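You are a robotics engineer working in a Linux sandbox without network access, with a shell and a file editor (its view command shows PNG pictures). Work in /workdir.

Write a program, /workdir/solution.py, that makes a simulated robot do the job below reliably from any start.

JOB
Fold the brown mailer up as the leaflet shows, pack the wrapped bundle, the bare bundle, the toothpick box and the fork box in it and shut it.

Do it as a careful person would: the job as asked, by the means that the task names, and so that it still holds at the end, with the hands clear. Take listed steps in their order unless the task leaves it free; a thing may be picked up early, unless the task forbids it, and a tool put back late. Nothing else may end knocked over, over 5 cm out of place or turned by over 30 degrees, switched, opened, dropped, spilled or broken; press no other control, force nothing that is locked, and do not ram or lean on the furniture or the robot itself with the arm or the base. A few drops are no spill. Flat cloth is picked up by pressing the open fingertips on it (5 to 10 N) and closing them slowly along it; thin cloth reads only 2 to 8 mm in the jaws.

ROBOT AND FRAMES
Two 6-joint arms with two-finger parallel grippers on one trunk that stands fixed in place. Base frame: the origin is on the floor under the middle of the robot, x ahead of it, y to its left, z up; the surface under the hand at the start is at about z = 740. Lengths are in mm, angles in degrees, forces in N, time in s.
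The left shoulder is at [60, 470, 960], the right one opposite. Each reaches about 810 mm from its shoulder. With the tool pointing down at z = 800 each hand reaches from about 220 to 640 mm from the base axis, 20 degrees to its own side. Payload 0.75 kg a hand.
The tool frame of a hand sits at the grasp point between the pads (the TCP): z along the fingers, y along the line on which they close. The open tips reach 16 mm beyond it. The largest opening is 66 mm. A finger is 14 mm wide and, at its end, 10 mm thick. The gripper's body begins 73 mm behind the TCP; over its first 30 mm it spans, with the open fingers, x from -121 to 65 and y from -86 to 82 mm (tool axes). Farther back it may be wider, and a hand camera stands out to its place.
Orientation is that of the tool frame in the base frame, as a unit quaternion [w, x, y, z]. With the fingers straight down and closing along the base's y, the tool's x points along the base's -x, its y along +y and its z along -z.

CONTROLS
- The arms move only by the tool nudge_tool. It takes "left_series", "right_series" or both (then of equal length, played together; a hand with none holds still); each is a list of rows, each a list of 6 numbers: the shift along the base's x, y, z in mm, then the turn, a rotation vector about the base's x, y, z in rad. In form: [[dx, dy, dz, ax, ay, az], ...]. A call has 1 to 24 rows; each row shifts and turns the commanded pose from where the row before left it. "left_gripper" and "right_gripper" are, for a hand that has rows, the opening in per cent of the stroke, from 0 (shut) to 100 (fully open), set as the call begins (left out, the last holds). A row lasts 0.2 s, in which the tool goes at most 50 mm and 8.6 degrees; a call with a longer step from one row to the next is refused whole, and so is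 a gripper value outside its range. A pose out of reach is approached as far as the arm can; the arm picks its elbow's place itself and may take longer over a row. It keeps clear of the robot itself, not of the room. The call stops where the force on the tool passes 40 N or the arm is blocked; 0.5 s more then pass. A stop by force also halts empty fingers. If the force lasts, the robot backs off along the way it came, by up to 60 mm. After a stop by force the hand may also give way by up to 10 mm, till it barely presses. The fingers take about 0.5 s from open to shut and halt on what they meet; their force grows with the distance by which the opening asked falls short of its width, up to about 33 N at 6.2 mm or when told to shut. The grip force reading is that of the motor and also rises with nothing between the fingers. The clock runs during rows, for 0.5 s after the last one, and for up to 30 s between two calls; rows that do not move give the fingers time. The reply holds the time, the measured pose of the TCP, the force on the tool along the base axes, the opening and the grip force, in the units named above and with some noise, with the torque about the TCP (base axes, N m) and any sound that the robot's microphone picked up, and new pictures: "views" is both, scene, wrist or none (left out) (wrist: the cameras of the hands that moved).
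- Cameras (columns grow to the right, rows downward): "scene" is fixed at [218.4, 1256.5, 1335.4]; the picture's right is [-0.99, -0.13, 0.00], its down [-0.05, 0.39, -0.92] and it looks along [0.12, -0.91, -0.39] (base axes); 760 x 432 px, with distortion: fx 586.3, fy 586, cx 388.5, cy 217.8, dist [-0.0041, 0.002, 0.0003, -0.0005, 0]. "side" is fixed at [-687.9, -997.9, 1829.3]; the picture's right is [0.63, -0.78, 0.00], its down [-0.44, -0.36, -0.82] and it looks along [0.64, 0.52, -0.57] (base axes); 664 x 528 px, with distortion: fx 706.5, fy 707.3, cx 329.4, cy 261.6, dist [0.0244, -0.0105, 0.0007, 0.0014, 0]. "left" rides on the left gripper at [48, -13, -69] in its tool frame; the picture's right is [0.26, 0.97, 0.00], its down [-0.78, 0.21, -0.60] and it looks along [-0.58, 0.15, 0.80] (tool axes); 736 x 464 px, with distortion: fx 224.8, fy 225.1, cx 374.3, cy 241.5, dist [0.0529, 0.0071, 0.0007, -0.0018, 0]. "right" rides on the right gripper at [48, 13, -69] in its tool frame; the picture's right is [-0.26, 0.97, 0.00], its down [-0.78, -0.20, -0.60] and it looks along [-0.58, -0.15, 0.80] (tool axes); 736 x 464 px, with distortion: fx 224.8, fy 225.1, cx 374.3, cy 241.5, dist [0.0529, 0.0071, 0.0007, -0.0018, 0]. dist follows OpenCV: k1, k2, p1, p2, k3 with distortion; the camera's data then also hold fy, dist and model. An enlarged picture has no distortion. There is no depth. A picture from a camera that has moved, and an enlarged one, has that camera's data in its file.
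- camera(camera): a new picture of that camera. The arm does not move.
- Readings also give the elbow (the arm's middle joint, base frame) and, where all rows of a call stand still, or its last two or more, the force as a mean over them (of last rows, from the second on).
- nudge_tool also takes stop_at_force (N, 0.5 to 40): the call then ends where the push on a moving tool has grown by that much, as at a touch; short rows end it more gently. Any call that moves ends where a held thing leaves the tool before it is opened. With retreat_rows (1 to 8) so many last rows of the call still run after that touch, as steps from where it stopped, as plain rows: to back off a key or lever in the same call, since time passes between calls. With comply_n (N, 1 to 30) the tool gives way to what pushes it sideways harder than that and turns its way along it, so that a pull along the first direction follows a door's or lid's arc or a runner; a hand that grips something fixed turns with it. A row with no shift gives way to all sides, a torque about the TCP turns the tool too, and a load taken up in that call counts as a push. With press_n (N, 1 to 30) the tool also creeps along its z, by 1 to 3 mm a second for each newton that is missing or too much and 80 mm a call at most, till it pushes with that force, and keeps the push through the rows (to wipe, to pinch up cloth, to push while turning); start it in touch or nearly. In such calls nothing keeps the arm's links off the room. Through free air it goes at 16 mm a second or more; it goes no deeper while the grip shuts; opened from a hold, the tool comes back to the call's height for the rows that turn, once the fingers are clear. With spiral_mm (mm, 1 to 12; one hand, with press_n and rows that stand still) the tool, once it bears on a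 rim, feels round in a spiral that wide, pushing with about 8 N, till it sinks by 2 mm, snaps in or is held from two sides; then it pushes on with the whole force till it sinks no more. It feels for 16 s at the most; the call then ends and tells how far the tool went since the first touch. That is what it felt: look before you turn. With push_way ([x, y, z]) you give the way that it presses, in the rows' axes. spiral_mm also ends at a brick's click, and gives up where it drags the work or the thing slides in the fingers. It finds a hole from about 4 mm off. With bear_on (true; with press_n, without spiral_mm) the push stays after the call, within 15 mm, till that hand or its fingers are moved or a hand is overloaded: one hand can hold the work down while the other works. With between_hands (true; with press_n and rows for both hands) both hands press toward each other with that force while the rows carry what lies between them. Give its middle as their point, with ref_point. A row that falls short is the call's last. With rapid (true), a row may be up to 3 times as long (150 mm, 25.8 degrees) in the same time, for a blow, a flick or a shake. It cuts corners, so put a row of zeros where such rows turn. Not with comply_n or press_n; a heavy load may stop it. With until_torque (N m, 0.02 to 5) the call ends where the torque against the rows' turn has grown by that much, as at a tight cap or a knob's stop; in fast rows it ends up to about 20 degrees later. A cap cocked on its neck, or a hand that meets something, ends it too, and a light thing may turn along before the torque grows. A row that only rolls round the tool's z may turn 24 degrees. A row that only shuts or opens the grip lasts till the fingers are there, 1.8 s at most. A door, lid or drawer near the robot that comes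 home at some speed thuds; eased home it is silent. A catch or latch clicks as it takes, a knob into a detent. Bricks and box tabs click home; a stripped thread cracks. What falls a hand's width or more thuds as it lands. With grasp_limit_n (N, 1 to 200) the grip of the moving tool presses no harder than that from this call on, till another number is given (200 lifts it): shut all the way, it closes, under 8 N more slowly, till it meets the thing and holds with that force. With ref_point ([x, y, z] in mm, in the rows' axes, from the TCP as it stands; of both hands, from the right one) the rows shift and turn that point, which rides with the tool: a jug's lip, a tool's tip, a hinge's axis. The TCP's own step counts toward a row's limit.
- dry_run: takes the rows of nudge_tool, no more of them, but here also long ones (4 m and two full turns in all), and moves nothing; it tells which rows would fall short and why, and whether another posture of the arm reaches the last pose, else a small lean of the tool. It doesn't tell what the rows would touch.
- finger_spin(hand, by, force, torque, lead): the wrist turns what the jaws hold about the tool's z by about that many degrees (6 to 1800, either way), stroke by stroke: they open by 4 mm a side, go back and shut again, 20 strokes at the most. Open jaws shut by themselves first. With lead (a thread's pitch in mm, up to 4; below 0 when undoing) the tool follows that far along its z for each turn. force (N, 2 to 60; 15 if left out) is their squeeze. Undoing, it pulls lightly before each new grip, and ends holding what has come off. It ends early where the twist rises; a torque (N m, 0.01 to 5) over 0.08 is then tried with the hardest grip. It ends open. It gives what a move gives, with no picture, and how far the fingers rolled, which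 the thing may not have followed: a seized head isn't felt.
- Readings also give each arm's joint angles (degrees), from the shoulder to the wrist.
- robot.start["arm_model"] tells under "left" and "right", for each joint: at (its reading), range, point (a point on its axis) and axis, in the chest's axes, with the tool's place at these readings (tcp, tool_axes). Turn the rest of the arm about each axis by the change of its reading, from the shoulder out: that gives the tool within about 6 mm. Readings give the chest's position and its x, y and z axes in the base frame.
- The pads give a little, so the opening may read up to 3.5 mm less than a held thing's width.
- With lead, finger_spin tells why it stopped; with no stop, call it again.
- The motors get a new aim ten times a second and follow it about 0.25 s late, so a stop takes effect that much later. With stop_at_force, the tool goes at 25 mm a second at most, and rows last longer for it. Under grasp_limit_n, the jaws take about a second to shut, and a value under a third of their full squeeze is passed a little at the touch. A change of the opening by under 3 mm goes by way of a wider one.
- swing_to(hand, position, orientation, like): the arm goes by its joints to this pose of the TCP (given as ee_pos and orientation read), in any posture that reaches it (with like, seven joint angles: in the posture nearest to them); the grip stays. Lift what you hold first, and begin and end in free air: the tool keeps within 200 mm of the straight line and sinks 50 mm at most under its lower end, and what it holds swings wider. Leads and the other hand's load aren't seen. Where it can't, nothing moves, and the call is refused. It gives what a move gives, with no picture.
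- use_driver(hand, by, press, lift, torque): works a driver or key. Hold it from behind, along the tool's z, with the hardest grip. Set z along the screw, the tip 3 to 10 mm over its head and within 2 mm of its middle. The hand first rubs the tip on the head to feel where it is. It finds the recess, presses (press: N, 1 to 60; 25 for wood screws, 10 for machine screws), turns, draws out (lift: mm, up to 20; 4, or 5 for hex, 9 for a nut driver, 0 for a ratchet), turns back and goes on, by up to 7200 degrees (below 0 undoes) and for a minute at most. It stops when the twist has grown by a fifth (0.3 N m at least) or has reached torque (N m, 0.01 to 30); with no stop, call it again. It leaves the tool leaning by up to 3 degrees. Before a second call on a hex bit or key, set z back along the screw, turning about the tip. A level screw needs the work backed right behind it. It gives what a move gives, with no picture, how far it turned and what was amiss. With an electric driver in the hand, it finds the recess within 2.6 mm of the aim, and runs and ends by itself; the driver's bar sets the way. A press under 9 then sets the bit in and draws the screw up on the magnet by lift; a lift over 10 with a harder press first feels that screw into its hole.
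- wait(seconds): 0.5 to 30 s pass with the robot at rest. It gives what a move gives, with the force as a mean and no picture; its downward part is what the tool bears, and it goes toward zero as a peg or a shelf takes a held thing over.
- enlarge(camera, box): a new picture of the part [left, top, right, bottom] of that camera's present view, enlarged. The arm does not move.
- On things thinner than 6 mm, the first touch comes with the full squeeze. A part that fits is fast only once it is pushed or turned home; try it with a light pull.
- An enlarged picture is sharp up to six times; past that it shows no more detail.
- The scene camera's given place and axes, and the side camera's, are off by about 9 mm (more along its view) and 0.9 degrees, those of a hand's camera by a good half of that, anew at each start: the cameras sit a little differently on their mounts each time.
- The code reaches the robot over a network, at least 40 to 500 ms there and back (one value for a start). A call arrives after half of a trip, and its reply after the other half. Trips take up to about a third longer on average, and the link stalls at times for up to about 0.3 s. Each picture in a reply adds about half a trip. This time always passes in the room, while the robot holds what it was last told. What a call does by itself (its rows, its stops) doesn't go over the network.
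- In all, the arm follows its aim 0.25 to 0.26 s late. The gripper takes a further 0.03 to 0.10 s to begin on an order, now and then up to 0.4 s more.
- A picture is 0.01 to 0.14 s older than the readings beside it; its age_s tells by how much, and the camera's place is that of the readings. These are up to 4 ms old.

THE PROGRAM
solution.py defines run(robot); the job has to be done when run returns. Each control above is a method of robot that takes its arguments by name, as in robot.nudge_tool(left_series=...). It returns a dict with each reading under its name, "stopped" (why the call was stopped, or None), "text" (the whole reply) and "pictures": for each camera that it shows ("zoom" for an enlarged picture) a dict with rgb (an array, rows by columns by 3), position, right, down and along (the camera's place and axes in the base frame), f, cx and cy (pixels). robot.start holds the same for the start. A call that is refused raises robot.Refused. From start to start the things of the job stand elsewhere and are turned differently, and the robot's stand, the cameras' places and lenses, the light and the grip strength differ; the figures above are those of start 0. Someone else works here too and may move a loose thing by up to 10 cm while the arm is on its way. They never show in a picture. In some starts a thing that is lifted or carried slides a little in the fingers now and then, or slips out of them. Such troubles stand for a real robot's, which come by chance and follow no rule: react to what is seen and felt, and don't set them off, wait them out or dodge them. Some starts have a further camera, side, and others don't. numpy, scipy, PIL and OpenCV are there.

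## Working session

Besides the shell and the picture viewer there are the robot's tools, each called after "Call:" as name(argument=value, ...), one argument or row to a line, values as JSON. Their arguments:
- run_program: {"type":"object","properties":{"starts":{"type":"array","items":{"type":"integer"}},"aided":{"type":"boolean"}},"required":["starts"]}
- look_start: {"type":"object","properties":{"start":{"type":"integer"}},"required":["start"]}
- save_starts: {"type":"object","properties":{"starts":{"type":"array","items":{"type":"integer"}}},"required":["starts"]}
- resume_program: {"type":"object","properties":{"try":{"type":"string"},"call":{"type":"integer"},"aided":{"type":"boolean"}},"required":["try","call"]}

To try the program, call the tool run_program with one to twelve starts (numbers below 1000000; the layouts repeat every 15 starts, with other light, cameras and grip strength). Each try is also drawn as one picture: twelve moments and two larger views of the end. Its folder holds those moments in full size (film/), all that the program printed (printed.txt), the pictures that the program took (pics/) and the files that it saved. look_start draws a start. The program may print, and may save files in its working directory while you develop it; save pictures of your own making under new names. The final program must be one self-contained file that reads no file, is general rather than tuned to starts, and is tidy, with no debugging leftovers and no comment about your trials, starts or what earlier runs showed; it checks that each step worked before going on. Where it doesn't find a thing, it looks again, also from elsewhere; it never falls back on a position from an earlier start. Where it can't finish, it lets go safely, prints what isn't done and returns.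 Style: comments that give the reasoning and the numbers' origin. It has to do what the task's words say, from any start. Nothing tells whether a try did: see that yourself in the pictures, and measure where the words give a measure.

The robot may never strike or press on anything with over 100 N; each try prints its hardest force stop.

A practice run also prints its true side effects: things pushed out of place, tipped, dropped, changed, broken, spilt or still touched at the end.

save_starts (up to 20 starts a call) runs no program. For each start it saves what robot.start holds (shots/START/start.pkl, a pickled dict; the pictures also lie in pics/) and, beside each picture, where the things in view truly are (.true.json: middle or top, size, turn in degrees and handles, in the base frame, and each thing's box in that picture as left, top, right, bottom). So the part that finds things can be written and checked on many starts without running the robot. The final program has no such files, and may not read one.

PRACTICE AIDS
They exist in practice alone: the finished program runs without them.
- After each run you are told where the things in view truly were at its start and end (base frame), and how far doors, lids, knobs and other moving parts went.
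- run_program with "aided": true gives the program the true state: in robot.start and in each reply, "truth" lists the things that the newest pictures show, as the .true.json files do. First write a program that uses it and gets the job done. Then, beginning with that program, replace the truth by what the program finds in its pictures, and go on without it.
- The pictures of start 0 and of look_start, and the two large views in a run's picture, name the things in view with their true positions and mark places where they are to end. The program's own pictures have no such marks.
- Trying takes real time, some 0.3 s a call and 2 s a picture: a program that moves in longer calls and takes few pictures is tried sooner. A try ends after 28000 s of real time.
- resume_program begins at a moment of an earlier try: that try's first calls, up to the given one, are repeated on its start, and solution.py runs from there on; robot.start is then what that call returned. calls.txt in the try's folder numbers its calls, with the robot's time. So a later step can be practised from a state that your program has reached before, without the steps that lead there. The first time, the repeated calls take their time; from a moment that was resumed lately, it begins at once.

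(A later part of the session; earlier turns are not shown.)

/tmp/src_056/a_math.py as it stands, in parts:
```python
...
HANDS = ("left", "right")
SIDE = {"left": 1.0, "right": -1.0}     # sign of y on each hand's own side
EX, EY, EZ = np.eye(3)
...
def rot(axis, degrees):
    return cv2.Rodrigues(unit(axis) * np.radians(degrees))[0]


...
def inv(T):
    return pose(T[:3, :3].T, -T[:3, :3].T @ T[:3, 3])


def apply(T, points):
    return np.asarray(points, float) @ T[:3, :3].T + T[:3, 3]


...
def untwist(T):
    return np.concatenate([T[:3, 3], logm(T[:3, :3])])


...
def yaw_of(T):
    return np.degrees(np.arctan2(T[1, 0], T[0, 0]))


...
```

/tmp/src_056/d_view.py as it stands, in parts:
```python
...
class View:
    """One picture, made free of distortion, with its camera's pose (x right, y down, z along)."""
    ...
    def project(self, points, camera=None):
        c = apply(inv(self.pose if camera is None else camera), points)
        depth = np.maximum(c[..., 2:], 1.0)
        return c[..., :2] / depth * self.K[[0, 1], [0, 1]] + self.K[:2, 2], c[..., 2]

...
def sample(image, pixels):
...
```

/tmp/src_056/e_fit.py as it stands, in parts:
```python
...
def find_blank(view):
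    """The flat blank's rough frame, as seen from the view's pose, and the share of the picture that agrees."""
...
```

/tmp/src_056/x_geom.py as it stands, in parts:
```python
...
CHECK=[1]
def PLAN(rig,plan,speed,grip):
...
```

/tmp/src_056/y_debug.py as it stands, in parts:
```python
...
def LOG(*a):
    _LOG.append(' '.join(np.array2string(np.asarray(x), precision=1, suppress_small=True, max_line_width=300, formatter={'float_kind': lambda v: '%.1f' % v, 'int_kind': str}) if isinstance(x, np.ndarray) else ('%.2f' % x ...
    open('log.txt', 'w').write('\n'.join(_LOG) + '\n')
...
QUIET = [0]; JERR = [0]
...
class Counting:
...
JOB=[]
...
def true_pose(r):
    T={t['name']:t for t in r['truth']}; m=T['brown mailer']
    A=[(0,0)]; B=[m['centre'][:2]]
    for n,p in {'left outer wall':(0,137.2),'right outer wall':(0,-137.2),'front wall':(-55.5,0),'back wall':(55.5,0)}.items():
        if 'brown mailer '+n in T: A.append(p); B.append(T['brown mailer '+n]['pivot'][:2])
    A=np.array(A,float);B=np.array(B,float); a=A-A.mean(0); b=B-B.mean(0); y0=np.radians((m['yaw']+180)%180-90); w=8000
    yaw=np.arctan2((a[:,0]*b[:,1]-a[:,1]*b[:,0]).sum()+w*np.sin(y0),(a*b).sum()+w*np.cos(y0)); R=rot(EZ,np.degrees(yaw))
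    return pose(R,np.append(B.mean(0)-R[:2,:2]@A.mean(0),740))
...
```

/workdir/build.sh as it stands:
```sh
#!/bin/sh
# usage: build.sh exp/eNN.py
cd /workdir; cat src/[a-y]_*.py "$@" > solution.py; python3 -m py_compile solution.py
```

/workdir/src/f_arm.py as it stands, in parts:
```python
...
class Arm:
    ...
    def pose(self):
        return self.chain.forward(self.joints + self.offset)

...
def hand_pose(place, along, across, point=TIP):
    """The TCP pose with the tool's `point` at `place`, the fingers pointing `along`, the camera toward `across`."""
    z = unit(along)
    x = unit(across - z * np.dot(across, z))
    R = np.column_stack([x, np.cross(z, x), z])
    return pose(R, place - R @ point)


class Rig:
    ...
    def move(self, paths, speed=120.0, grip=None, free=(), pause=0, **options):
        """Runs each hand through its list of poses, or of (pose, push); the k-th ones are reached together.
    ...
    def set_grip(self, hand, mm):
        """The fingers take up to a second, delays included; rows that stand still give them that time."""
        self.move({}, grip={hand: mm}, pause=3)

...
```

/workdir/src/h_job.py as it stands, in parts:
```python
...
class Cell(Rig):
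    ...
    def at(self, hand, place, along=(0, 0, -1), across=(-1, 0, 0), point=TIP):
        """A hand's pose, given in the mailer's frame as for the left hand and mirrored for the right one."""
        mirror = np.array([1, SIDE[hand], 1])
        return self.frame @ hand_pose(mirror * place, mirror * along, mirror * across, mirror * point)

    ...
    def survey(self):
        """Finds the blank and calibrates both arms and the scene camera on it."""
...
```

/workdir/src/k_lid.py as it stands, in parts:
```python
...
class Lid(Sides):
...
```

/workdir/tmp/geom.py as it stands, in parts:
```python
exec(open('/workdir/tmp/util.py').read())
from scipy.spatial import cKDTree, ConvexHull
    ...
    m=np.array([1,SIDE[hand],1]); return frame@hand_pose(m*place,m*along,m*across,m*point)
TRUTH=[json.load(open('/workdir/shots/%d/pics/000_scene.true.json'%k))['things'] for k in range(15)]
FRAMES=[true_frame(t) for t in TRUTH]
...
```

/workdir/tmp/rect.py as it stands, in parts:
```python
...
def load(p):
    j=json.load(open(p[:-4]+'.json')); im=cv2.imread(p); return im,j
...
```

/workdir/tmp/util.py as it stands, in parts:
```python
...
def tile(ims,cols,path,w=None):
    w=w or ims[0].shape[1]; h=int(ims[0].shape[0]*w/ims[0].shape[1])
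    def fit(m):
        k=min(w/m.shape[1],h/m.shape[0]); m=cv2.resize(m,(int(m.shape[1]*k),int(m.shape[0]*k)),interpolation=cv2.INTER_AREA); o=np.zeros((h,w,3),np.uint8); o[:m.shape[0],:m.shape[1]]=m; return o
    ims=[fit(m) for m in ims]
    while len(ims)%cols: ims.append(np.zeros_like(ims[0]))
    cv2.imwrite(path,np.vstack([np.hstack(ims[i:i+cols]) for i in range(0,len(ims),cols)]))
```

View /workdir/tmp/p.png

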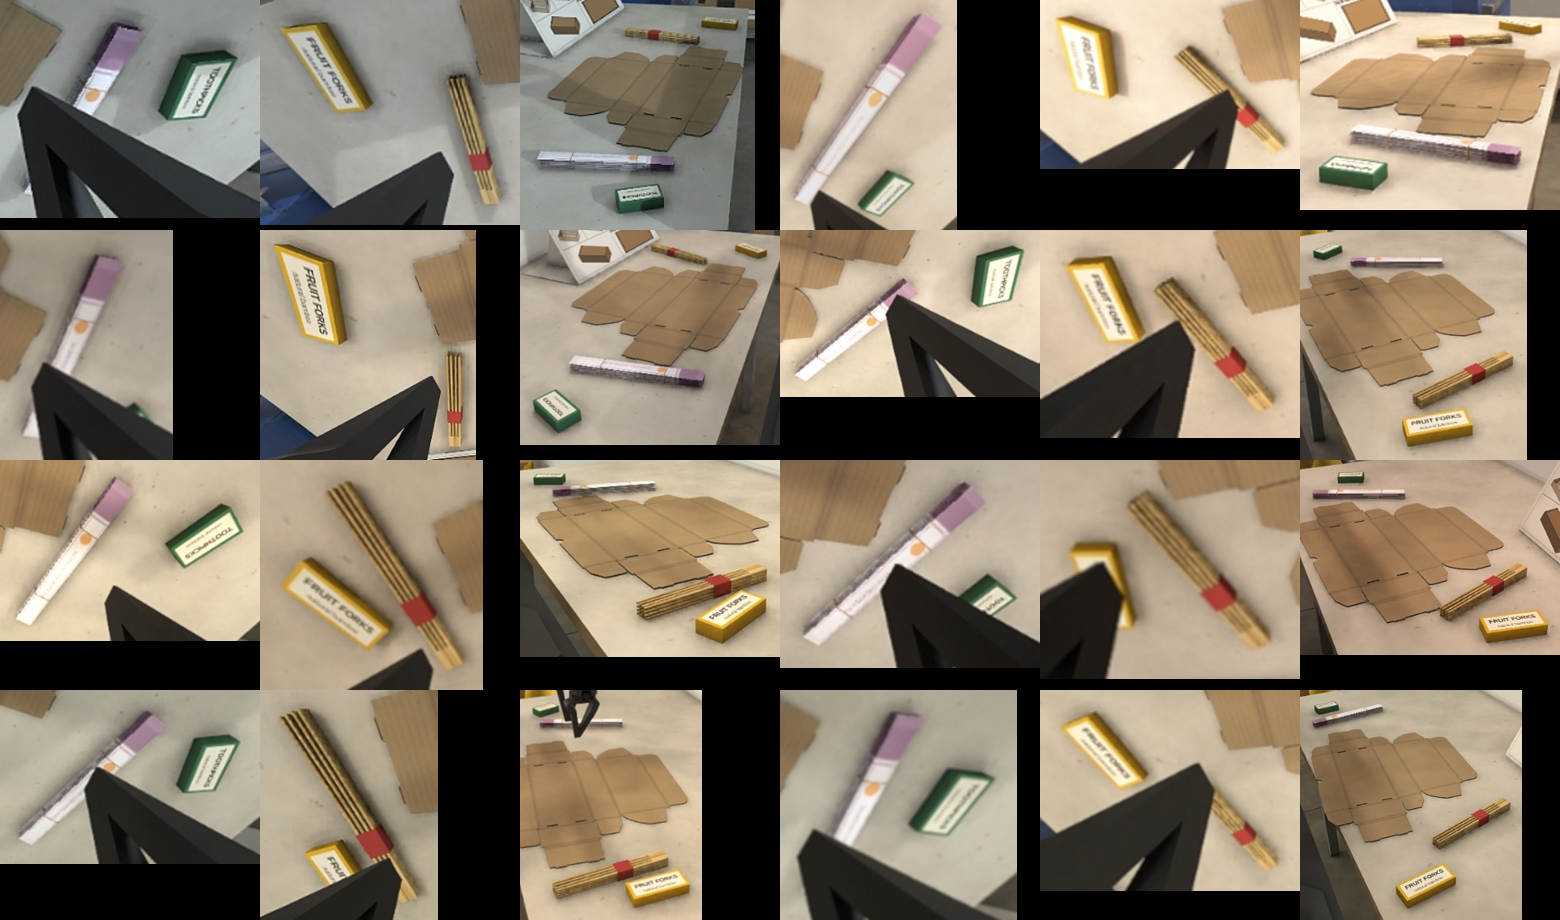

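```bash
cd /workdir; python3 - <<'E'
exec(open('tmp/util.py').read())
import collections
acc=collections.defaultdict(list)
for s in range(15):
    for cam,names in (('left',('wrapped bundle','toothpick box')),('right',('bare bundle','fork box'))):
        p=f'shots/{s}/pics/000_{cam}.png'; im=cv2.imread(p)[...,::-1].astype(np.float32)
        d=json.load(open(p[:-4]+'.true.json')); d=d if isinstance(d,list) else d['things']
        L=np.log(cv2.GaussianBlur(im,(0,0),0.7)+6); C=np.dstack([L[...,0]-L[...,2],L[...,1]-(L[...,0]+L[...,2])/2,L.mean(2)])
        if s==0 and cam=='left': print([ (t['name'],{k:v for k,v in t.items() if k not in('name','box')}) for t in d if 'inside' in t or 'goal' in t['name']][:3])
        for t in d:
            if t['name'] in names:
                x0,y0,x1,y1=t['box']; c=C[max(y0-12,0):y1+12,max(x0-12,0):x1+12].reshape(-1,3); c=c[c[:,2]>3.3]
                b=c[c[:,2]>np.percentile(c[:,2],50)]; tab=np.median(b,0); acc[t['name']].append(c-tab); acc['tab'].append(tab)
print(np.array(acc['tab'])[::2].T)
ims=[]
for n in ('wrapped bundle','toothpick box','bare bundle','fork box'):
    im=np.full((500,600,3),255,np.uint8)
    for k,c in enumerate(acc[n]):
        for w,g,l in c[np.hypot(c[:,0],c[:,1])>0.07][::2]:
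            v=float(np.clip(200+130*l,0,255)); cv2.circle(im,(int(200+170*w),int(250-250*g)),1,(255-v,60,v),-1)
    for w in np.arange(-1,2.4,.5): cv2.line(im,(int(200+170*w),0),(int(200+170*w),500),(0,0,0) if w==0 else (190,190,190))
    for g in np.arange(-1,1,.25): cv2.line(im,(0,int(250-250*g)),(600,int(250-250*g)),(0,0,0) if g==0 else (190,190,190))
    cv2.putText(im,n,(5,20),0,.7,(0,0,0),2); ims.append(im)
tile(ims,2,'tmp/p.png')
E
grep -o '"inside[^]]*]' runs/063_start4/*.txt shots/0/pics/*.true.json | head -3; cat start0/pics/000_scene.json | head -c 1200
```

```text
[]
[[-0.01  0.05  0.19  0.23  0.15  0.22  0.14  0.22  0.07  0.09  0.21  0.27  0.18  0.22  0.25  0.27  0.15  0.19  0.11  0.13  0.14  0.18  0.18  0.23  0.15  0.21  0.14  0.2   0.14  0.23]
 [ 0.03  0.01  0.02  0.03  0.02  0.03  0.03  0.03  0.    0.02  0.03  0.02  0.03  0.04  0.04  0.03 -0.01  0.02  0.02  0.02 -0.01  0.    0.02  0.02  0.03  0.04  0.04  0.04  0.04  0.04]
 [ 5.    5.12  5.33  5.39  5.1   5.12  5.19  5.2   5.38  5.34  5.38  5.27  5.29  5.27  5.35  5.12  5.11  5.23  5.42  5.2   5.22  5.12  5.23  5.19  5.4   5.28  5.19  5.15  5.17  5.29]]
{"position": [218.4, 1256.5, 1335.4], "right": [-0.9916, -0.1291, 0.0], "down": [-0.0502, 0.3857, -0.9212], "along": [0.119, -0.9135, -0.389], "f": 586.3, "cx": 388.5, "cy": 217.8, "fy": 586.0, "dist": [-0.0041, 0.002, 0.0003, -0.0005, 0], "model": "radial", "age_s": 0.067}
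```

View /workdir/tmp/p.png

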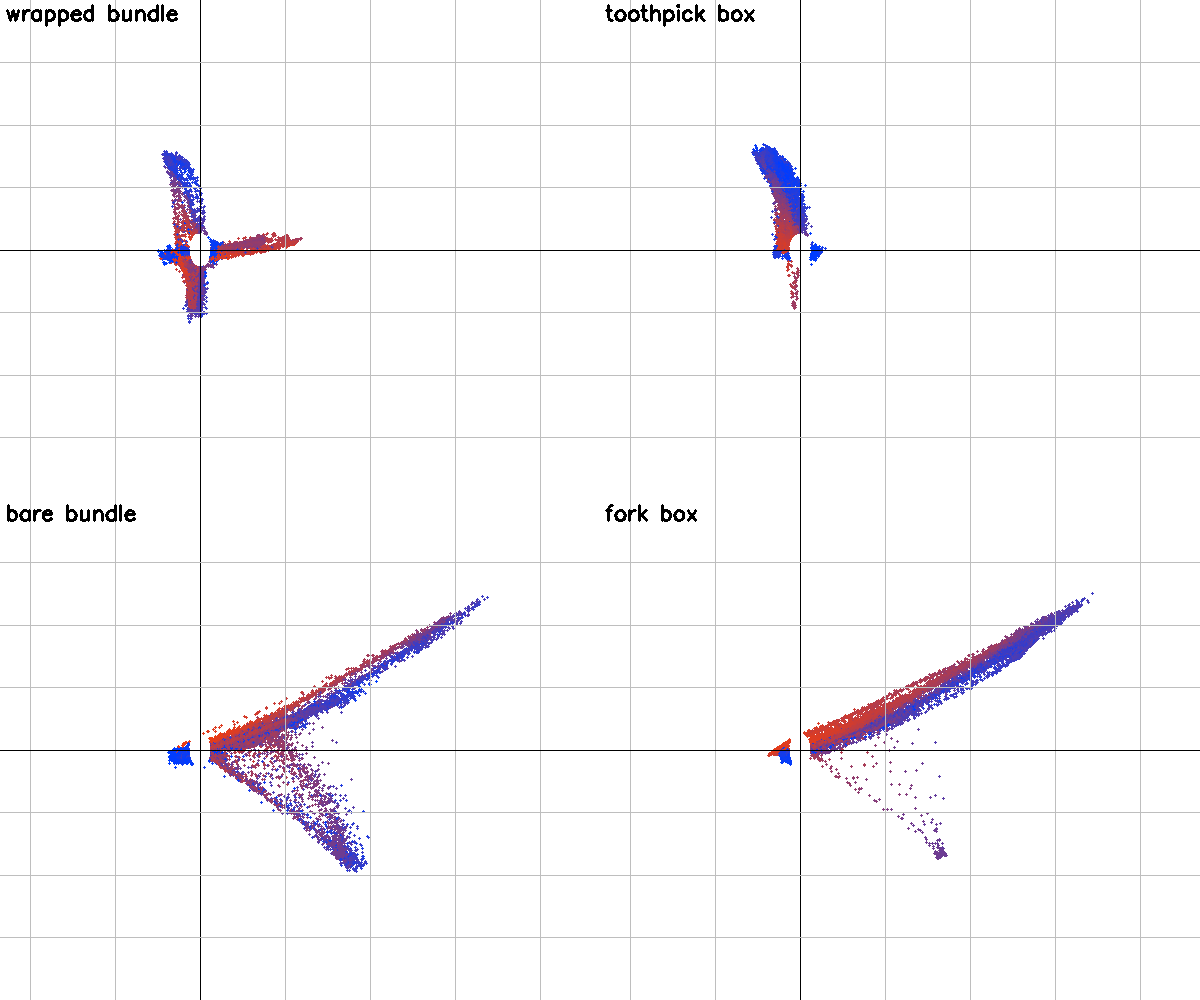

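```bash
cd /workdir; cat > exp/e27.py <<'E'


SIZES={'wrapped bundle':(240,26,20),'bare bundle':(205,25,20),'toothpick box':(72,40,20),'fork box':(98,40,20)}
LAST={}
def watch(r,tag):
    for t in r.get('truth',[]):
        if t['name'] in SIZES or t['name']=='brown mailer':
            c=np.array(t['centre'])
            if t['name'] in LAST and t['name']!=HELD[0] and np.linalg.norm(c-LAST[t['name']]['centre'])>4: LOG('  MOVED',t['name'],tag,'t=%.0f'%r['time_s'],np.array(LAST[t['name']]['centre']),LAST[t['name']]['yaw'],'->',c,t['yaw'],t['tilt'])
            LAST[t['name']]=t
HELD=[None]
def tpose(n):
    t=LAST[n]; yaw=t['yaw']+(90 if t['size'][1]>t['size'][0] else 0)
    return pose(rot(EZ,(yaw+90)%180-90),t['centre'])
def go(robot):
    j=Lid(Counting(robot)); JOB.append(j); QUIET[0]=1; CHECK[0]=0; watch(robot.start,'start'); data=[]
    j.survey(); watch(j.reply,'survey'); LOG('frame err',untwist(inv(true_frame0(robot.start))@j.frame)[:2])
    def shot(hand,n,tag):
        r=j.robot.camera(camera=hand); watch(r,tag); a=j.arms[hand]; v=View(r['pictures'][hand])
        data.append(dict(hand=hand,name=n,tag=tag,png=cv2.imencode('.png',v.rgb)[1],K=v.K,pose=a.pose@a.mount,tool=a.pose,truth={k:dict(t) for k,t in LAST.items()},opening=a.opening,frame=j.frame))
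    def inhand(hand,n,tag):
        a=j.arms[hand]; watch(j.reply,tag); t=LAST[n]
        return '%s %s t%d o%.0f'%(tag,np.round(apply(inv(a.pose),t['centre'])).astype(int),t['tilt'],a.opening)
    j.move({h:hand_pose((370,SIDE[h]*370,1030),-EZ,-EX) for h in HANDS},speed=170,free=HANDS,pause=1)
    for n,hand in (('wrapped bundle','left'),('bare bundle','right'),('toothpick box','left'),('fork box','right')):
        out=[]; L,W,H=SIZES[n]
        try:
            j.move({hand:hand_pose((370,SIDE[hand]*370,1030),-EZ,-EX)},speed=170,free=[hand],pause=1,grip={hand:66}); shot(hand,n,'lookout')
            for k in range(3):
                T=tpose(n); G=hand_pose(T[:3,3]-4*EZ,-EZ,-T[:3,0])
                j.move({hand:pose(p=105*EZ-min(60,T[0,3]-290)*T[:3,0])@G},free=[hand],pause=1); shot(hand,n,'near')
                if np.linalg.norm(tpose(n)-T)>4: continue
                j.move({hand:pose(p=35*EZ)@G},free=[hand],grip={hand:W+22},pause=1); shot(hand,n,'above')
                if np.linalg.norm(tpose(n)-T)<4: break
            j.move({hand:G},speed=50); out.append(inhand(hand,n,'down')); HELD[0]=n
            j.set_grip(hand,0); out.append(inhand(hand,n,'shut'))
            j.move({hand:pose(p=25*EZ)@G},speed=50); out.append(inhand(hand,n,'lift'))
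            way=[j.at(hand,(-10,270,30),-EZ,(-1,1,0)),j.at(hand,(-10,270,80),-EZ,EY),j.at(hand,(-10,0,80),-EZ,EY),j.at(hand,(20,0,22),(0.42,0,-1),EY)]
            for k,P in enumerate(way):
                j.move({hand:P},speed=100); out.append(inhand(hand,n,'c%d'%k))
                if k>=2: shot(hand,n,'held%d'%k)
            j.move({hand:[way[2],way[1],pose(p=60*EZ)@G]},speed=150); out.append(inhand(hand,n,'back'))
            j.move({hand:G},speed=60); j.set_grip(hand,W+20); j.move({hand:pose(p=120*EZ)@G}); watch(j.reply,'rel'); HELD[0]=None
        except Trouble as e:
            out.append('TROUBLE '+str(e)[:200]); out.append(inhand(hand,n,'then')); shot(hand,n,'lost'); LOG(LAST[n])
            j.set_grip(hand,60); j.move({hand:pose(p=90*EZ)@j.arms[hand].goal}); watch(j.reply,'rel'); HELD[0]=None
        LOG(n,' | '.join(out))
    pickle.dump(data,open('data.pkl','wb'))
def true_frame0(r):
    return true_pose(r)
E
./build.sh exp/e27.py; python3 - <<'E'
exec(open('/workdir/tmp/util.py').read())
for s in range(15):
    st=pickle.load(open(f'/workdir/shots/{s}/start.pkl','rb'))
    f,a=find_blank(View(st['pictures']['left'])); print(s,f[:2,3],round(yaw_of(f)),round(a,2),end=' ; ')
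E
```

```text
0 [360.  25.] -9 0.92 ; 1 [380.  45.] 0 0.94 ; 2 [410.  15.] -6 0.88 ; 3 [365.  30.] -15 0.89 ; 4 [385.  60.] -9 0.92 ; 5 [385.  45.] 0 0.94 ; 6 [380. -25.] 9 0.91 ; 7 [400.  10.] -3 0.92 ; 8 [380.  20.] 6 0.91 ; 9 [370.  15.] -9 0.9 ; 10 [380.  60.] -15 0.94 ; 11 [390.  20.] 3 0.89 ; 12 [365.  35.] -15 0.93 ; 13 [355.  -5.] -6 0.93 ; 14 [340.   5.] -6 0.94 ; 
```

Call:
run_program(
  starts=[4,16],
  aided=true,
)

```text
start 4: the program ran to its end; ended at 147 s after 85 calls; force stops 0; side effects: none; picture: runs/064_start4/film.png
truly, at the start (base frame, mm): brown mailer middle [379.0, 57.0, 741.0], turned -99.0 degrees; wrapped bundle middle [453.0, 365.0, 750.0], turned -85.0 degrees; brown mailer inside top [383.0, 56.0, 743.0], turned -99.0 degrees; bare bundle middle [526.0, -305.0, 750.0], turned -96.0 degrees; toothpick box middle [355.0, 471.0, 750.0], turned -35.0 degrees; fork box middle [414.0, -402.0, 750.0], turned -6.0 degrees; brown mailer right wall top middle [347.0, -138.0, 741.0], turned to 0.0 degrees (shut 90.0, open 0.0); brown mailer right inner wall middle [342.0, -169.0, 741.0], turned to 0.0 degrees (shut 90.0, open 0.0); brown mailer right outer wall middle [352.0, -107.0, 741.0], turned to 0.0 degrees (shut 90.0, open 0.0); brown mailer left front ear middle [323.0, 226.0, 741.0], turned to -0.0 degrees (shut 90.0, open 0.0); brown mailer left outer wall middle [406.0, 221.0, 741.0], turned to 0.0 degrees (shut 90.0, open 0.0); brown mailer right front ear middle [272.0, -86.0, 741.0], turned to -0.0 degrees (shut 90.0, open 0.0); brown mailer left wall top middle [411.0, 252.0, 741.0], turned to 0.0 degrees (shut 90.0, open 0.0); brown mailer left inner wall middle [416.0, 283.0, 741.0], turned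 to 0.0 degrees (shut 90.0, open 0.0); brown mailer right back ear middle [435.0, -113.0, 741.0], turned to 0.0 degrees (shut 90.0, open 0.0); brown mailer left back ear middle [486.0, 200.0, 741.0], turned to 0.0 degrees (shut 90.0, open 0.0)
truly, at the end (base frame, mm): brown mailer middle [379.0, 57.0, 742.0], turned -99.0 degrees; wrapped bundle middle [455.0, 362.0, 750.0], turned -85.0 degrees; brown mailer inside top [383.0, 56.0, 743.0], turned -99.0 degrees; bare bundle middle [328.0, -209.0, 753.0], turned -12.0 degrees; toothpick box middle [354.0, 471.0, 750.0], turned -35.0 degrees; fork box middle [326.0, -210.0, 773.0], turned 81.0 degrees; brown mailer right inner wall middle [342.0, -169.0, 742.0], turned to -0.0 degrees (shut 90.0, open 0.0); brown mailer right wall top middle [347.0, -138.0, 742.0], turned to -0.0 degrees (shut 90.0, open 0.0); brown mailer right outer wall middle [352.0, -107.0, 742.0], turned to 0.0 degrees (shut 90.0, open 0.0); brown mailer right front ear middle [272.0, -86.0, 741.0], turned to 0.0 degrees (shut 90.0, open 0.0); brown mailer right back ear middle [435.0, -113.0, 741.0], turned to 0.0 degrees (shut 90.0, open 0.0); brown mailer left inner wall middle [416.0, 283.0, 741.0], turned to 0.0 degrees (shut 90.0, open 0.0); brown mailer left wall top middle [411.0, 252.0, 741.0], turned to 0.0 degrees (shut 90.0, open 0.0); brown mailer right lid wing middle [520.0, -115.0, 741.0], turned to 0.0 degrees (shut 90.0, open 0.0); brown mailer left front ear middle [323.0, 226.0, 742.0], turned to 0.0 degrees (shut 90.0, open 0.0); brown mailer left outer wall middle [406.0, 221.0, 742.0], turned to -0.0 degrees (shut 90.0, open 0.0)
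truly, parts that move: brown mailer right wall top turns from 90 (shut) to 0 (open) degrees: 0 at the start, 0 to 0 on the way, -0 at the end; brown mailer right inner wall turns from 90 (shut) to 0 (open) degrees: 0 at the start, 0 to 0 on the way, -0 at the end; brown mailer right outer wall turns from 90 (shut) to 0 (open) degrees: 0 at the start, 0 to 0 on the way, 0 at the end; brown mailer left front ear turns from 90 (shut) to 0 (open) degrees: -0 at the start, -0 to -0 on the way, 0 at the end; brown mailer left outer wall turns from 90 (shut) to 0 (open) degrees: 0 at the start, 0 to 0 on the way, -0 at the end; brown mailer right front ear turns from 90 (shut) to 0 (open) degrees: -0 at the start, -0 to -0 on the way, 0 at the end; brown mailer left wall top turns from 90 (shut) to 0 (open) degrees: 0 at the start, 0 to 0 on the way, 0 at the end; brown mailer left inner wall turns from 90 (shut) to 0 (open) degrees: 0 at the start, 0 to 0 on the way, 0 at the end

start 16: the program ran to its end; ended at 171 s after 97 calls; force stops 0; side effects: none; picture: runs/064_start16/film.png
truly, at the start (base frame, mm): brown mailer middle [376.0, 35.0, 741.0], turned -90.0 degrees; wrapped bundle middle [386.0, 353.0, 750.0], turned -100.0 degrees; brown mailer inside top [380.0, 35.0, 743.0], turned -90.0 degrees; bare bundle middle [456.0, -249.0, 750.0], turned -67.0 degrees; toothpick box middle [459.0, 463.0, 750.0], turned -8.0 degrees; fork box middle [357.0, -410.0, 750.0], turned -32.0 degrees; brown mailer left outer wall middle [376.0, 201.0, 741.0], turned to 0.0 degrees (shut 90.0, open 0.0); brown mailer left wall top middle [377.0, 233.0, 741.0], turned to 0.0 degrees (shut 90.0, open 0.0); brown mailer left back ear middle [459.0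, 193.0, 741.0], turned to 0.0 degrees (shut 90.0, open 0.0); brown mailer left front ear middle [294.0, 194.0, 741.0], turned to -0.0 degrees (shut 90.0, open 0.0); brown mailer left inner wall middle [377.0, 264.0, 741.0], turned to 0.0 degrees (shut 90.0, open 0.0); brown mailer back wall middle [460.0, 35.0, 741.0], turned to -0.0 degrees (shut 90.0, open 0.0); brown mailer front wall middle [292.0, 35.0, 741.0], turned to -0.0 degrees (shut 90.0, open 0.0); brown mailer left lid wing middle [544.0, 181.0, 741.0], turned to 0.0 degrees (shut 90.0, open 0.0); brown mailer right outer wall middle [375.0, -131.0, 741.0], turned to 0.0 degrees (shut 90.0, open 0.0); brown mailer right front ear middle [292.0, -123.0, 741.0], turned to -0.0 degrees (shut 90.0, open 0.0)
truly, at the end (base frame, mm): brown mailer middle [376.0, 35.0, 741.0], turned -90.0 degrees; wrapped bundle middle [387.0, 353.0, 750.0], turned -100.0 degrees; brown mailer inside top [380.0, 35.0, 743.0], turned -90.0 degrees; bare bundle middle [456.0, -249.0, 750.0], turned -68.0 degrees; toothpick box middle [461.0, 462.0, 750.0], turned -8.0 degrees; fork box middle [358.0, -409.0, 750.0], turned -32.0 degrees; brown mailer right inner wall middle [374.0, -194.0, 741.0], turned to 0.0 degrees (shut 90.0, open 0.0); brown mailer left inner wall middle [377.0, 264.0, 741.0], turned to 0.0 degrees (shut 90.0, open 0.0); brown mailer right wall top middle [374.0, -163.0, 741.0], turned to 0.0 degrees (shut 90.0, open 0.0); brown mailer left wall top middle [377.0, 233.0, 741.0], turned to 0.0 degrees (shut 90.0, open 0.0); brown mailer left back ear middle [459.0, 193.0, 741.0], turned to 0.0 degrees (shut 90.0, open 0.0); brown mailer left outer wall middle [376.0, 201.0, 741.0], turned to 0.0 degrees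 (shut 90.0, open 0.0); brown mailer right outer wall middle [375.0, -131.0, 741.0], turned to 0.0 degrees (shut 90.0, open 0.0); brown mailer left lid wing middle [544.0, 181.0, 741.0], turned to 0.0 degrees (shut 90.0, open 0.0); brown mailer right front ear middle [292.0, -123.0, 741.0], turned to -0.0 degrees (shut 90.0, open 0.0); brown mailer right back ear middle [457.0, -124.0, 741.0], turned to 0.0 degrees (shut 90.0, open 0.0)
truly, parts that move: brown mailer left outer wall turns from 90 (shut) to 0 (open) degrees: 0 at the start, 0 to 0 on the way, 0 at the end; brown mailer left wall top turns from 90 (shut) to 0 (open) degrees: 0 at the start, 0 to 0 on the way, 0 at the end; brown mailer left back ear turns from 90 (shut) to 0 (open) degrees: 0 at the start, 0 to 0 on the way, 0 at the end; brown mailer left front ear turns from 90 (shut) to 0 (open) degrees: -0 at the start, -0 to -0 on the way, -0 at the end; brown mailer left inner wall turns from 90 (shut) to 0 (open) degrees: 0 at the start, 0 to 0 on the way, 0 at the end; brown mailer back wall turns from 90 (shut) to 0 (open) degrees: -0 at the start, -0 to -0 on the way, -0 at the end; brown mailer front wall turns from 90 (shut) to 0 (open) degrees: -0 at the start, -0 to -0 on the way, -0 at the end; brown mailer left lid wing turns from 90 (shut) to 0 (open) degrees: 0 at the start, 0 to 0 on the way, 0 at the end
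```

```bash
cd /workdir; for d in runs/064_*; do echo $d; cut -c1-600 $d/log.txt; done
```

```text
runs/064_start16
survey 10 [1.6 1.1 1.0 0.9 1.2 1.7 1.1 1.7 1.2 1.6] [376.0 35.1] -0.39 [-1.0 -0.0 -0.0 2.0 0.4 -2.7] [-0.3 0.0 -0.2 0.3 0.8 -4.7]
frame err [0.4 0.1]
wrapped bundle down [ 1 -1 13] t0 o48 | shut [ 1  0 12] t0 o25 | lift [ 0  0 13] t0 o25 | c0 [ 1  1 12] t0 o25 | c1 [ 1  0 12] t1 o25 | c2 [ 2 -1 13] t0 o25 | c3 [ 2  0 12] t23 o25 | back [ 1  0 12] t1 o25
bare bundle down [ 2  1 12] t0 o47 | shut [ 1  1 10] t0 o24 | lift [ 1  0 11] t0 o24 | c0 [ 2  0 15] t1 o24 | c1 [ 2  0 14] t0 o24 | c2 [ 1  0 13] t1 o24 | c3 [ 2 -1 13] t22 o24 | back [ 1  1 15] t0 o24
toothpick box down [ 0  1 14] t0 o62 | shut [ 0 -1 13] t0 o39 | lift [-1 -1 13] t1 o39 | c0 [ 1  0 12] t0 o39 | c1 [ 1  0 13] t0 o39 | c2 [ 2  0 18] t1 o39 | c3 [ 2 -1 17] t22 o39 | back [ 0 -1 18] t1 o39
fork box down [ 2 -1 13] t0 o62 | shut [ 2  1 12] t0 o38 | lift [ 2  1 13] t0 o38 | c0 [ 1  0 15] t1 o38 | c1 [ 3 -1 15] t1 o38 | c2 [ 2  0 13] t1 o38 | c3 [ 2  0 17] t23 o38 | back [ 2  0 17] t2 o38
runs/064_start4
survey 9 [1.3 2.2 1.2 1.4 2.5 1.8 1.7 1.0 1.0] [382.0 58.7] -9.47 [-1.3 0.2 -0.4 2.1 0.5 -1.4] [-1.9 -0.4 0.5 4.6 -0.3 -3.6]
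frame err [2.7 2.5]
wrapped bundle down [ 1 -1 13] t0 o48 | shut [ 0 -3 12] t0 o25 | lift [-1 -2 12] t0 o25 | c0 [-2 -3 11] t0 o25 | c1 [-3 -1 12] t0 o25 | c2 [-3 -4 12] t0 o25 | c3 [-3 -3 11] t23 o25 | back [ 1 -3 16] t0 o25
{'name': 'bare bundle', 'centre': [326.0, -207.0, 825.0], 'size': [25.0, 205.0, 20.0], 'yaw': -9.0, 'tilt': 0, 'foot_top_z': [815.0, 836.0]}
bare bundle down [-1  0 12] t0 o47 | shut [-1  0 11] t0 o24 | lift [-1  0 11] t0 o24 | c0 [ 0 -1 12] t0 o24 | c1 [ 1  1 11] t0 o24 | TROUBLE the right arm does not reach far enough | then [ 1  1 11] t0 o24
toothpick box down [ 1 -1 13] t0 o62 | shut [ 1 -2 13] t0 o38 | lift [ 1 -1 12] t1 o38 | c0 [ 1 -2 13] t0 o38 | c1 [ 0 -1 12] t0 o38 | c2 [ 0 -4 12] t0 o38 | c3 [ 0 -4 10] t23 o38 | back [ 0 -1 12] t0 o38
{'name': 'fork box', 'centre': [326.0, -209.0, 825.0], 'size': [98.0, 40.0, 20.0], 'yaw': 80.0, 'tilt': 0, 'foot_top_z': [815.0, 835.0]}
fork box down [ 1  1 13] t0 o62 | shut [ 2 -1 12] t0 o38 | lift [ 2 -1 12] t1 o38 | c0 [ 5 -2 12] t1 o38 | c1 [ 4  1 12] t0 o38 | TROUBLE the right arm does not reach far enough | then [ 4  1 12] t0 o38
```

```bash
cd /workdir
python3 - <<'E'
exec(open('tmp/util.py').read())
D=pickle.load(open('runs/064_start16/data.pkl','rb'))
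print([(d['name'][:4],d['tag']) for d in D])
ims=[cv2.imdecode(d['png'],1)[...,::-1] for d in D if d['tag']!='held3']
tile(ims,4,'tmp/p.png',460)
E
```

```text
[('wrap', 'lookout'), ('wrap', 'near'), ('wrap', 'above'), ('wrap', 'held2'), ('wrap', 'held3'), ('bare', 'lookout'), ('bare', 'near'), ('bare', 'above'), ('bare', 'held2'), ('bare', 'held3'), ('toot', 'lookout'), ('toot', 'near'), ('toot', 'above'), ('toot', 'held2'), ('toot', 'held3'), ('fork', 'lookout'), ('fork', 'near'), ('fork', 'above'), ('fork', 'held2'), ('fork', 'held3')]
```

View /workdir/tmp/p.png

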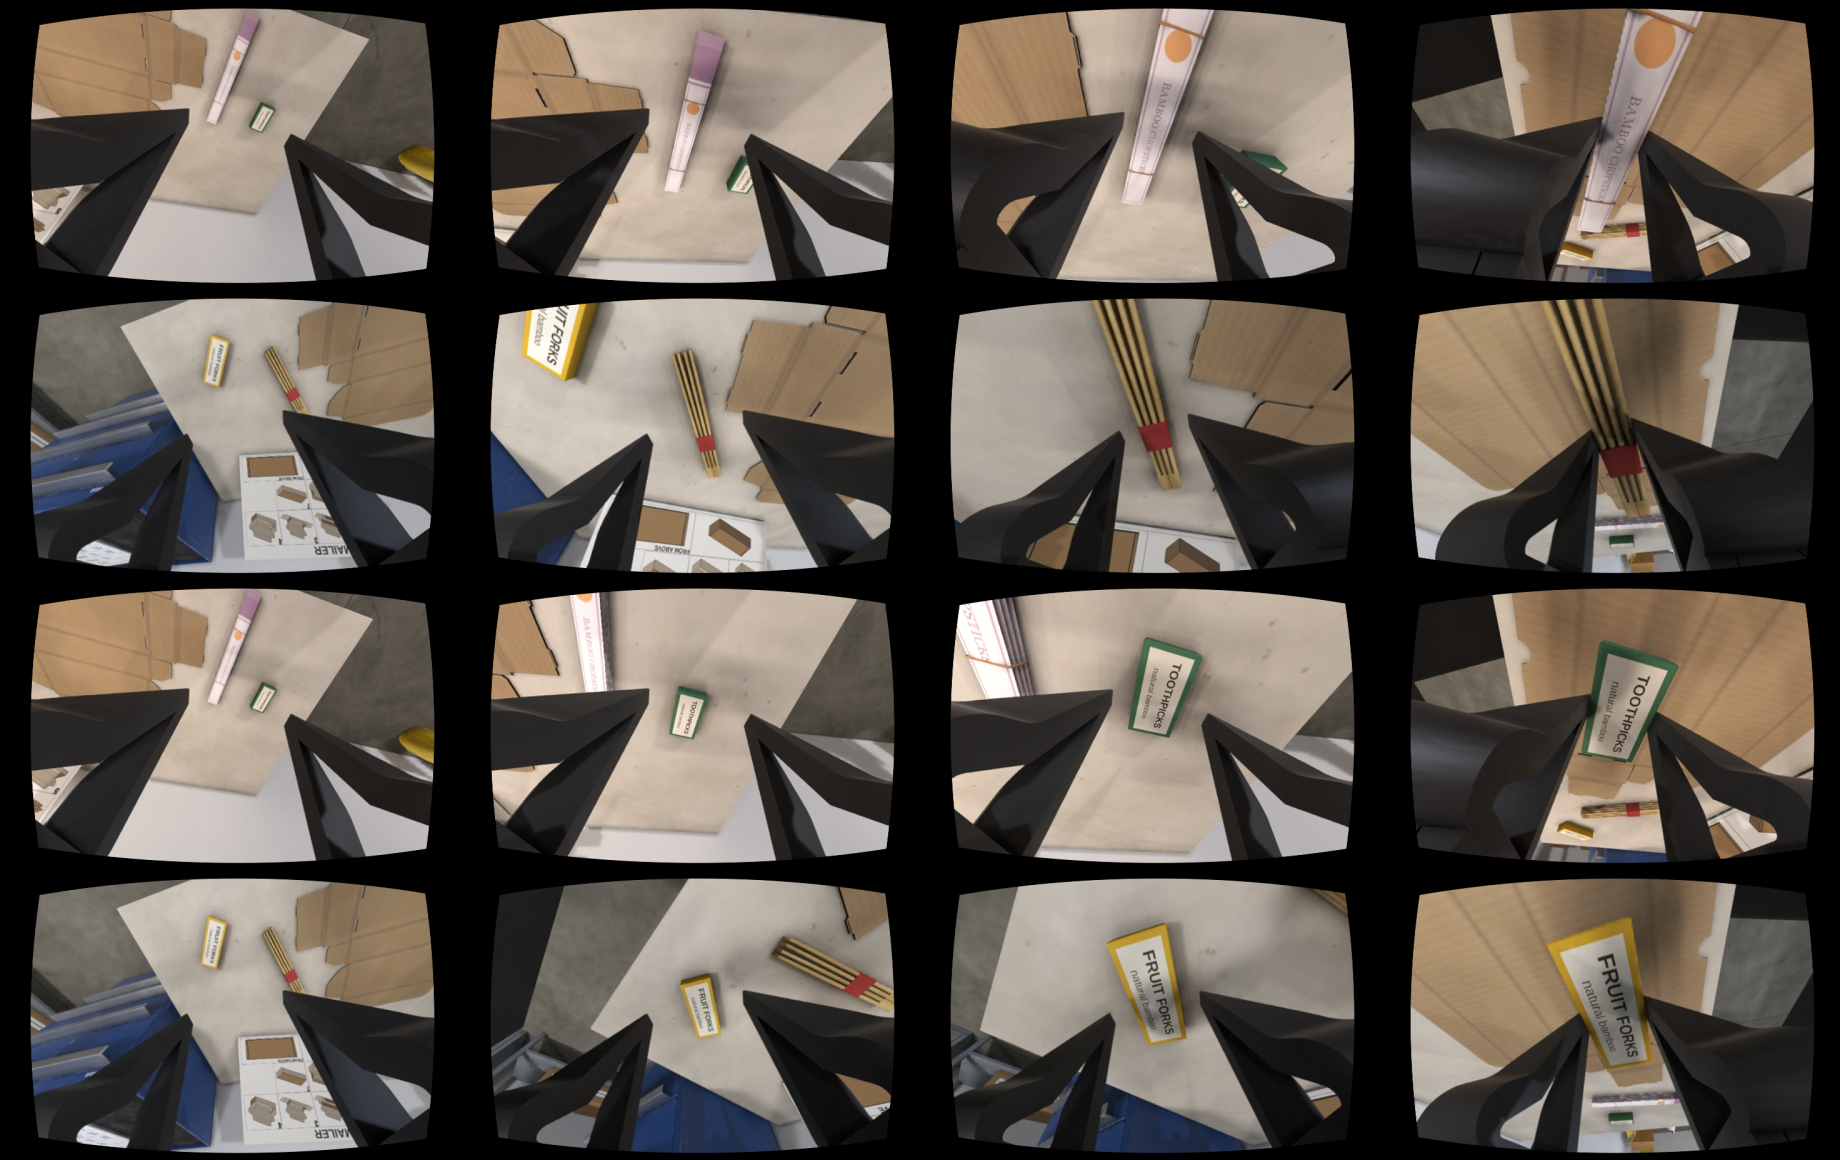

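```bash
cd /workdir; cat > tmp/items.py <<'E'
exec(open('/workdir/tmp/util.py').read())
def mkview(d):
    P=d['pose']; K=d['K']
    return View(dict(rgb=cv2.imdecode(d['png'],1),f=K[0,0],fy=K[1,1],cx=K[0,2],cy=K[1,2],right=P[:3,0],down=P[:3,1],along=P[:3,2],position=P[:3,3]))
def tpose(t):
    yaw=t['yaw']+(90 if t['size'][1]>t['size'][0] else 0)
    return pose(rot(EZ,(yaw+90)%180-90),t['centre'])
E
python3 - <<'E'
exec(open('tmp/items.py').read())
ims=[]
for run in ('064_start16','064_start4'):
  for d in pickle.load(open(f'runs/{run}/data.pkl','rb')):
    if d['tag']=='near' or (d['tag']=='above' and run[-1]=='6'):
        v=mkview(d); T=tpose(d['truth'][d['name']])
        g=np.stack(np.meshgrid(np.arange(-130,130,1/3),np.arange(-28,28,1/3),[10.]),-1)[:,:,0]
        px=v.project(apply(T,g))[0]; im=np.ascontiguousarray(sample(v.rgb,px)[...,::-1])
        for x in range(-120,121,10): cv2.line(im,((x+130)*3,0),((x+130)*3,16 if x%50==0 else 8),(0,0,255))
        for y in range(-20,21,10): cv2.line(im,(0,(y+28)*3),(10,(y+28)*3),(0,0,255))
        ims.append((d['name'],im))
ims=[m for n,m in sorted(ims,key=lambda a:a[0])]
tile(ims,2,'tmp/p.png')
E
```

```text
(no output)
```

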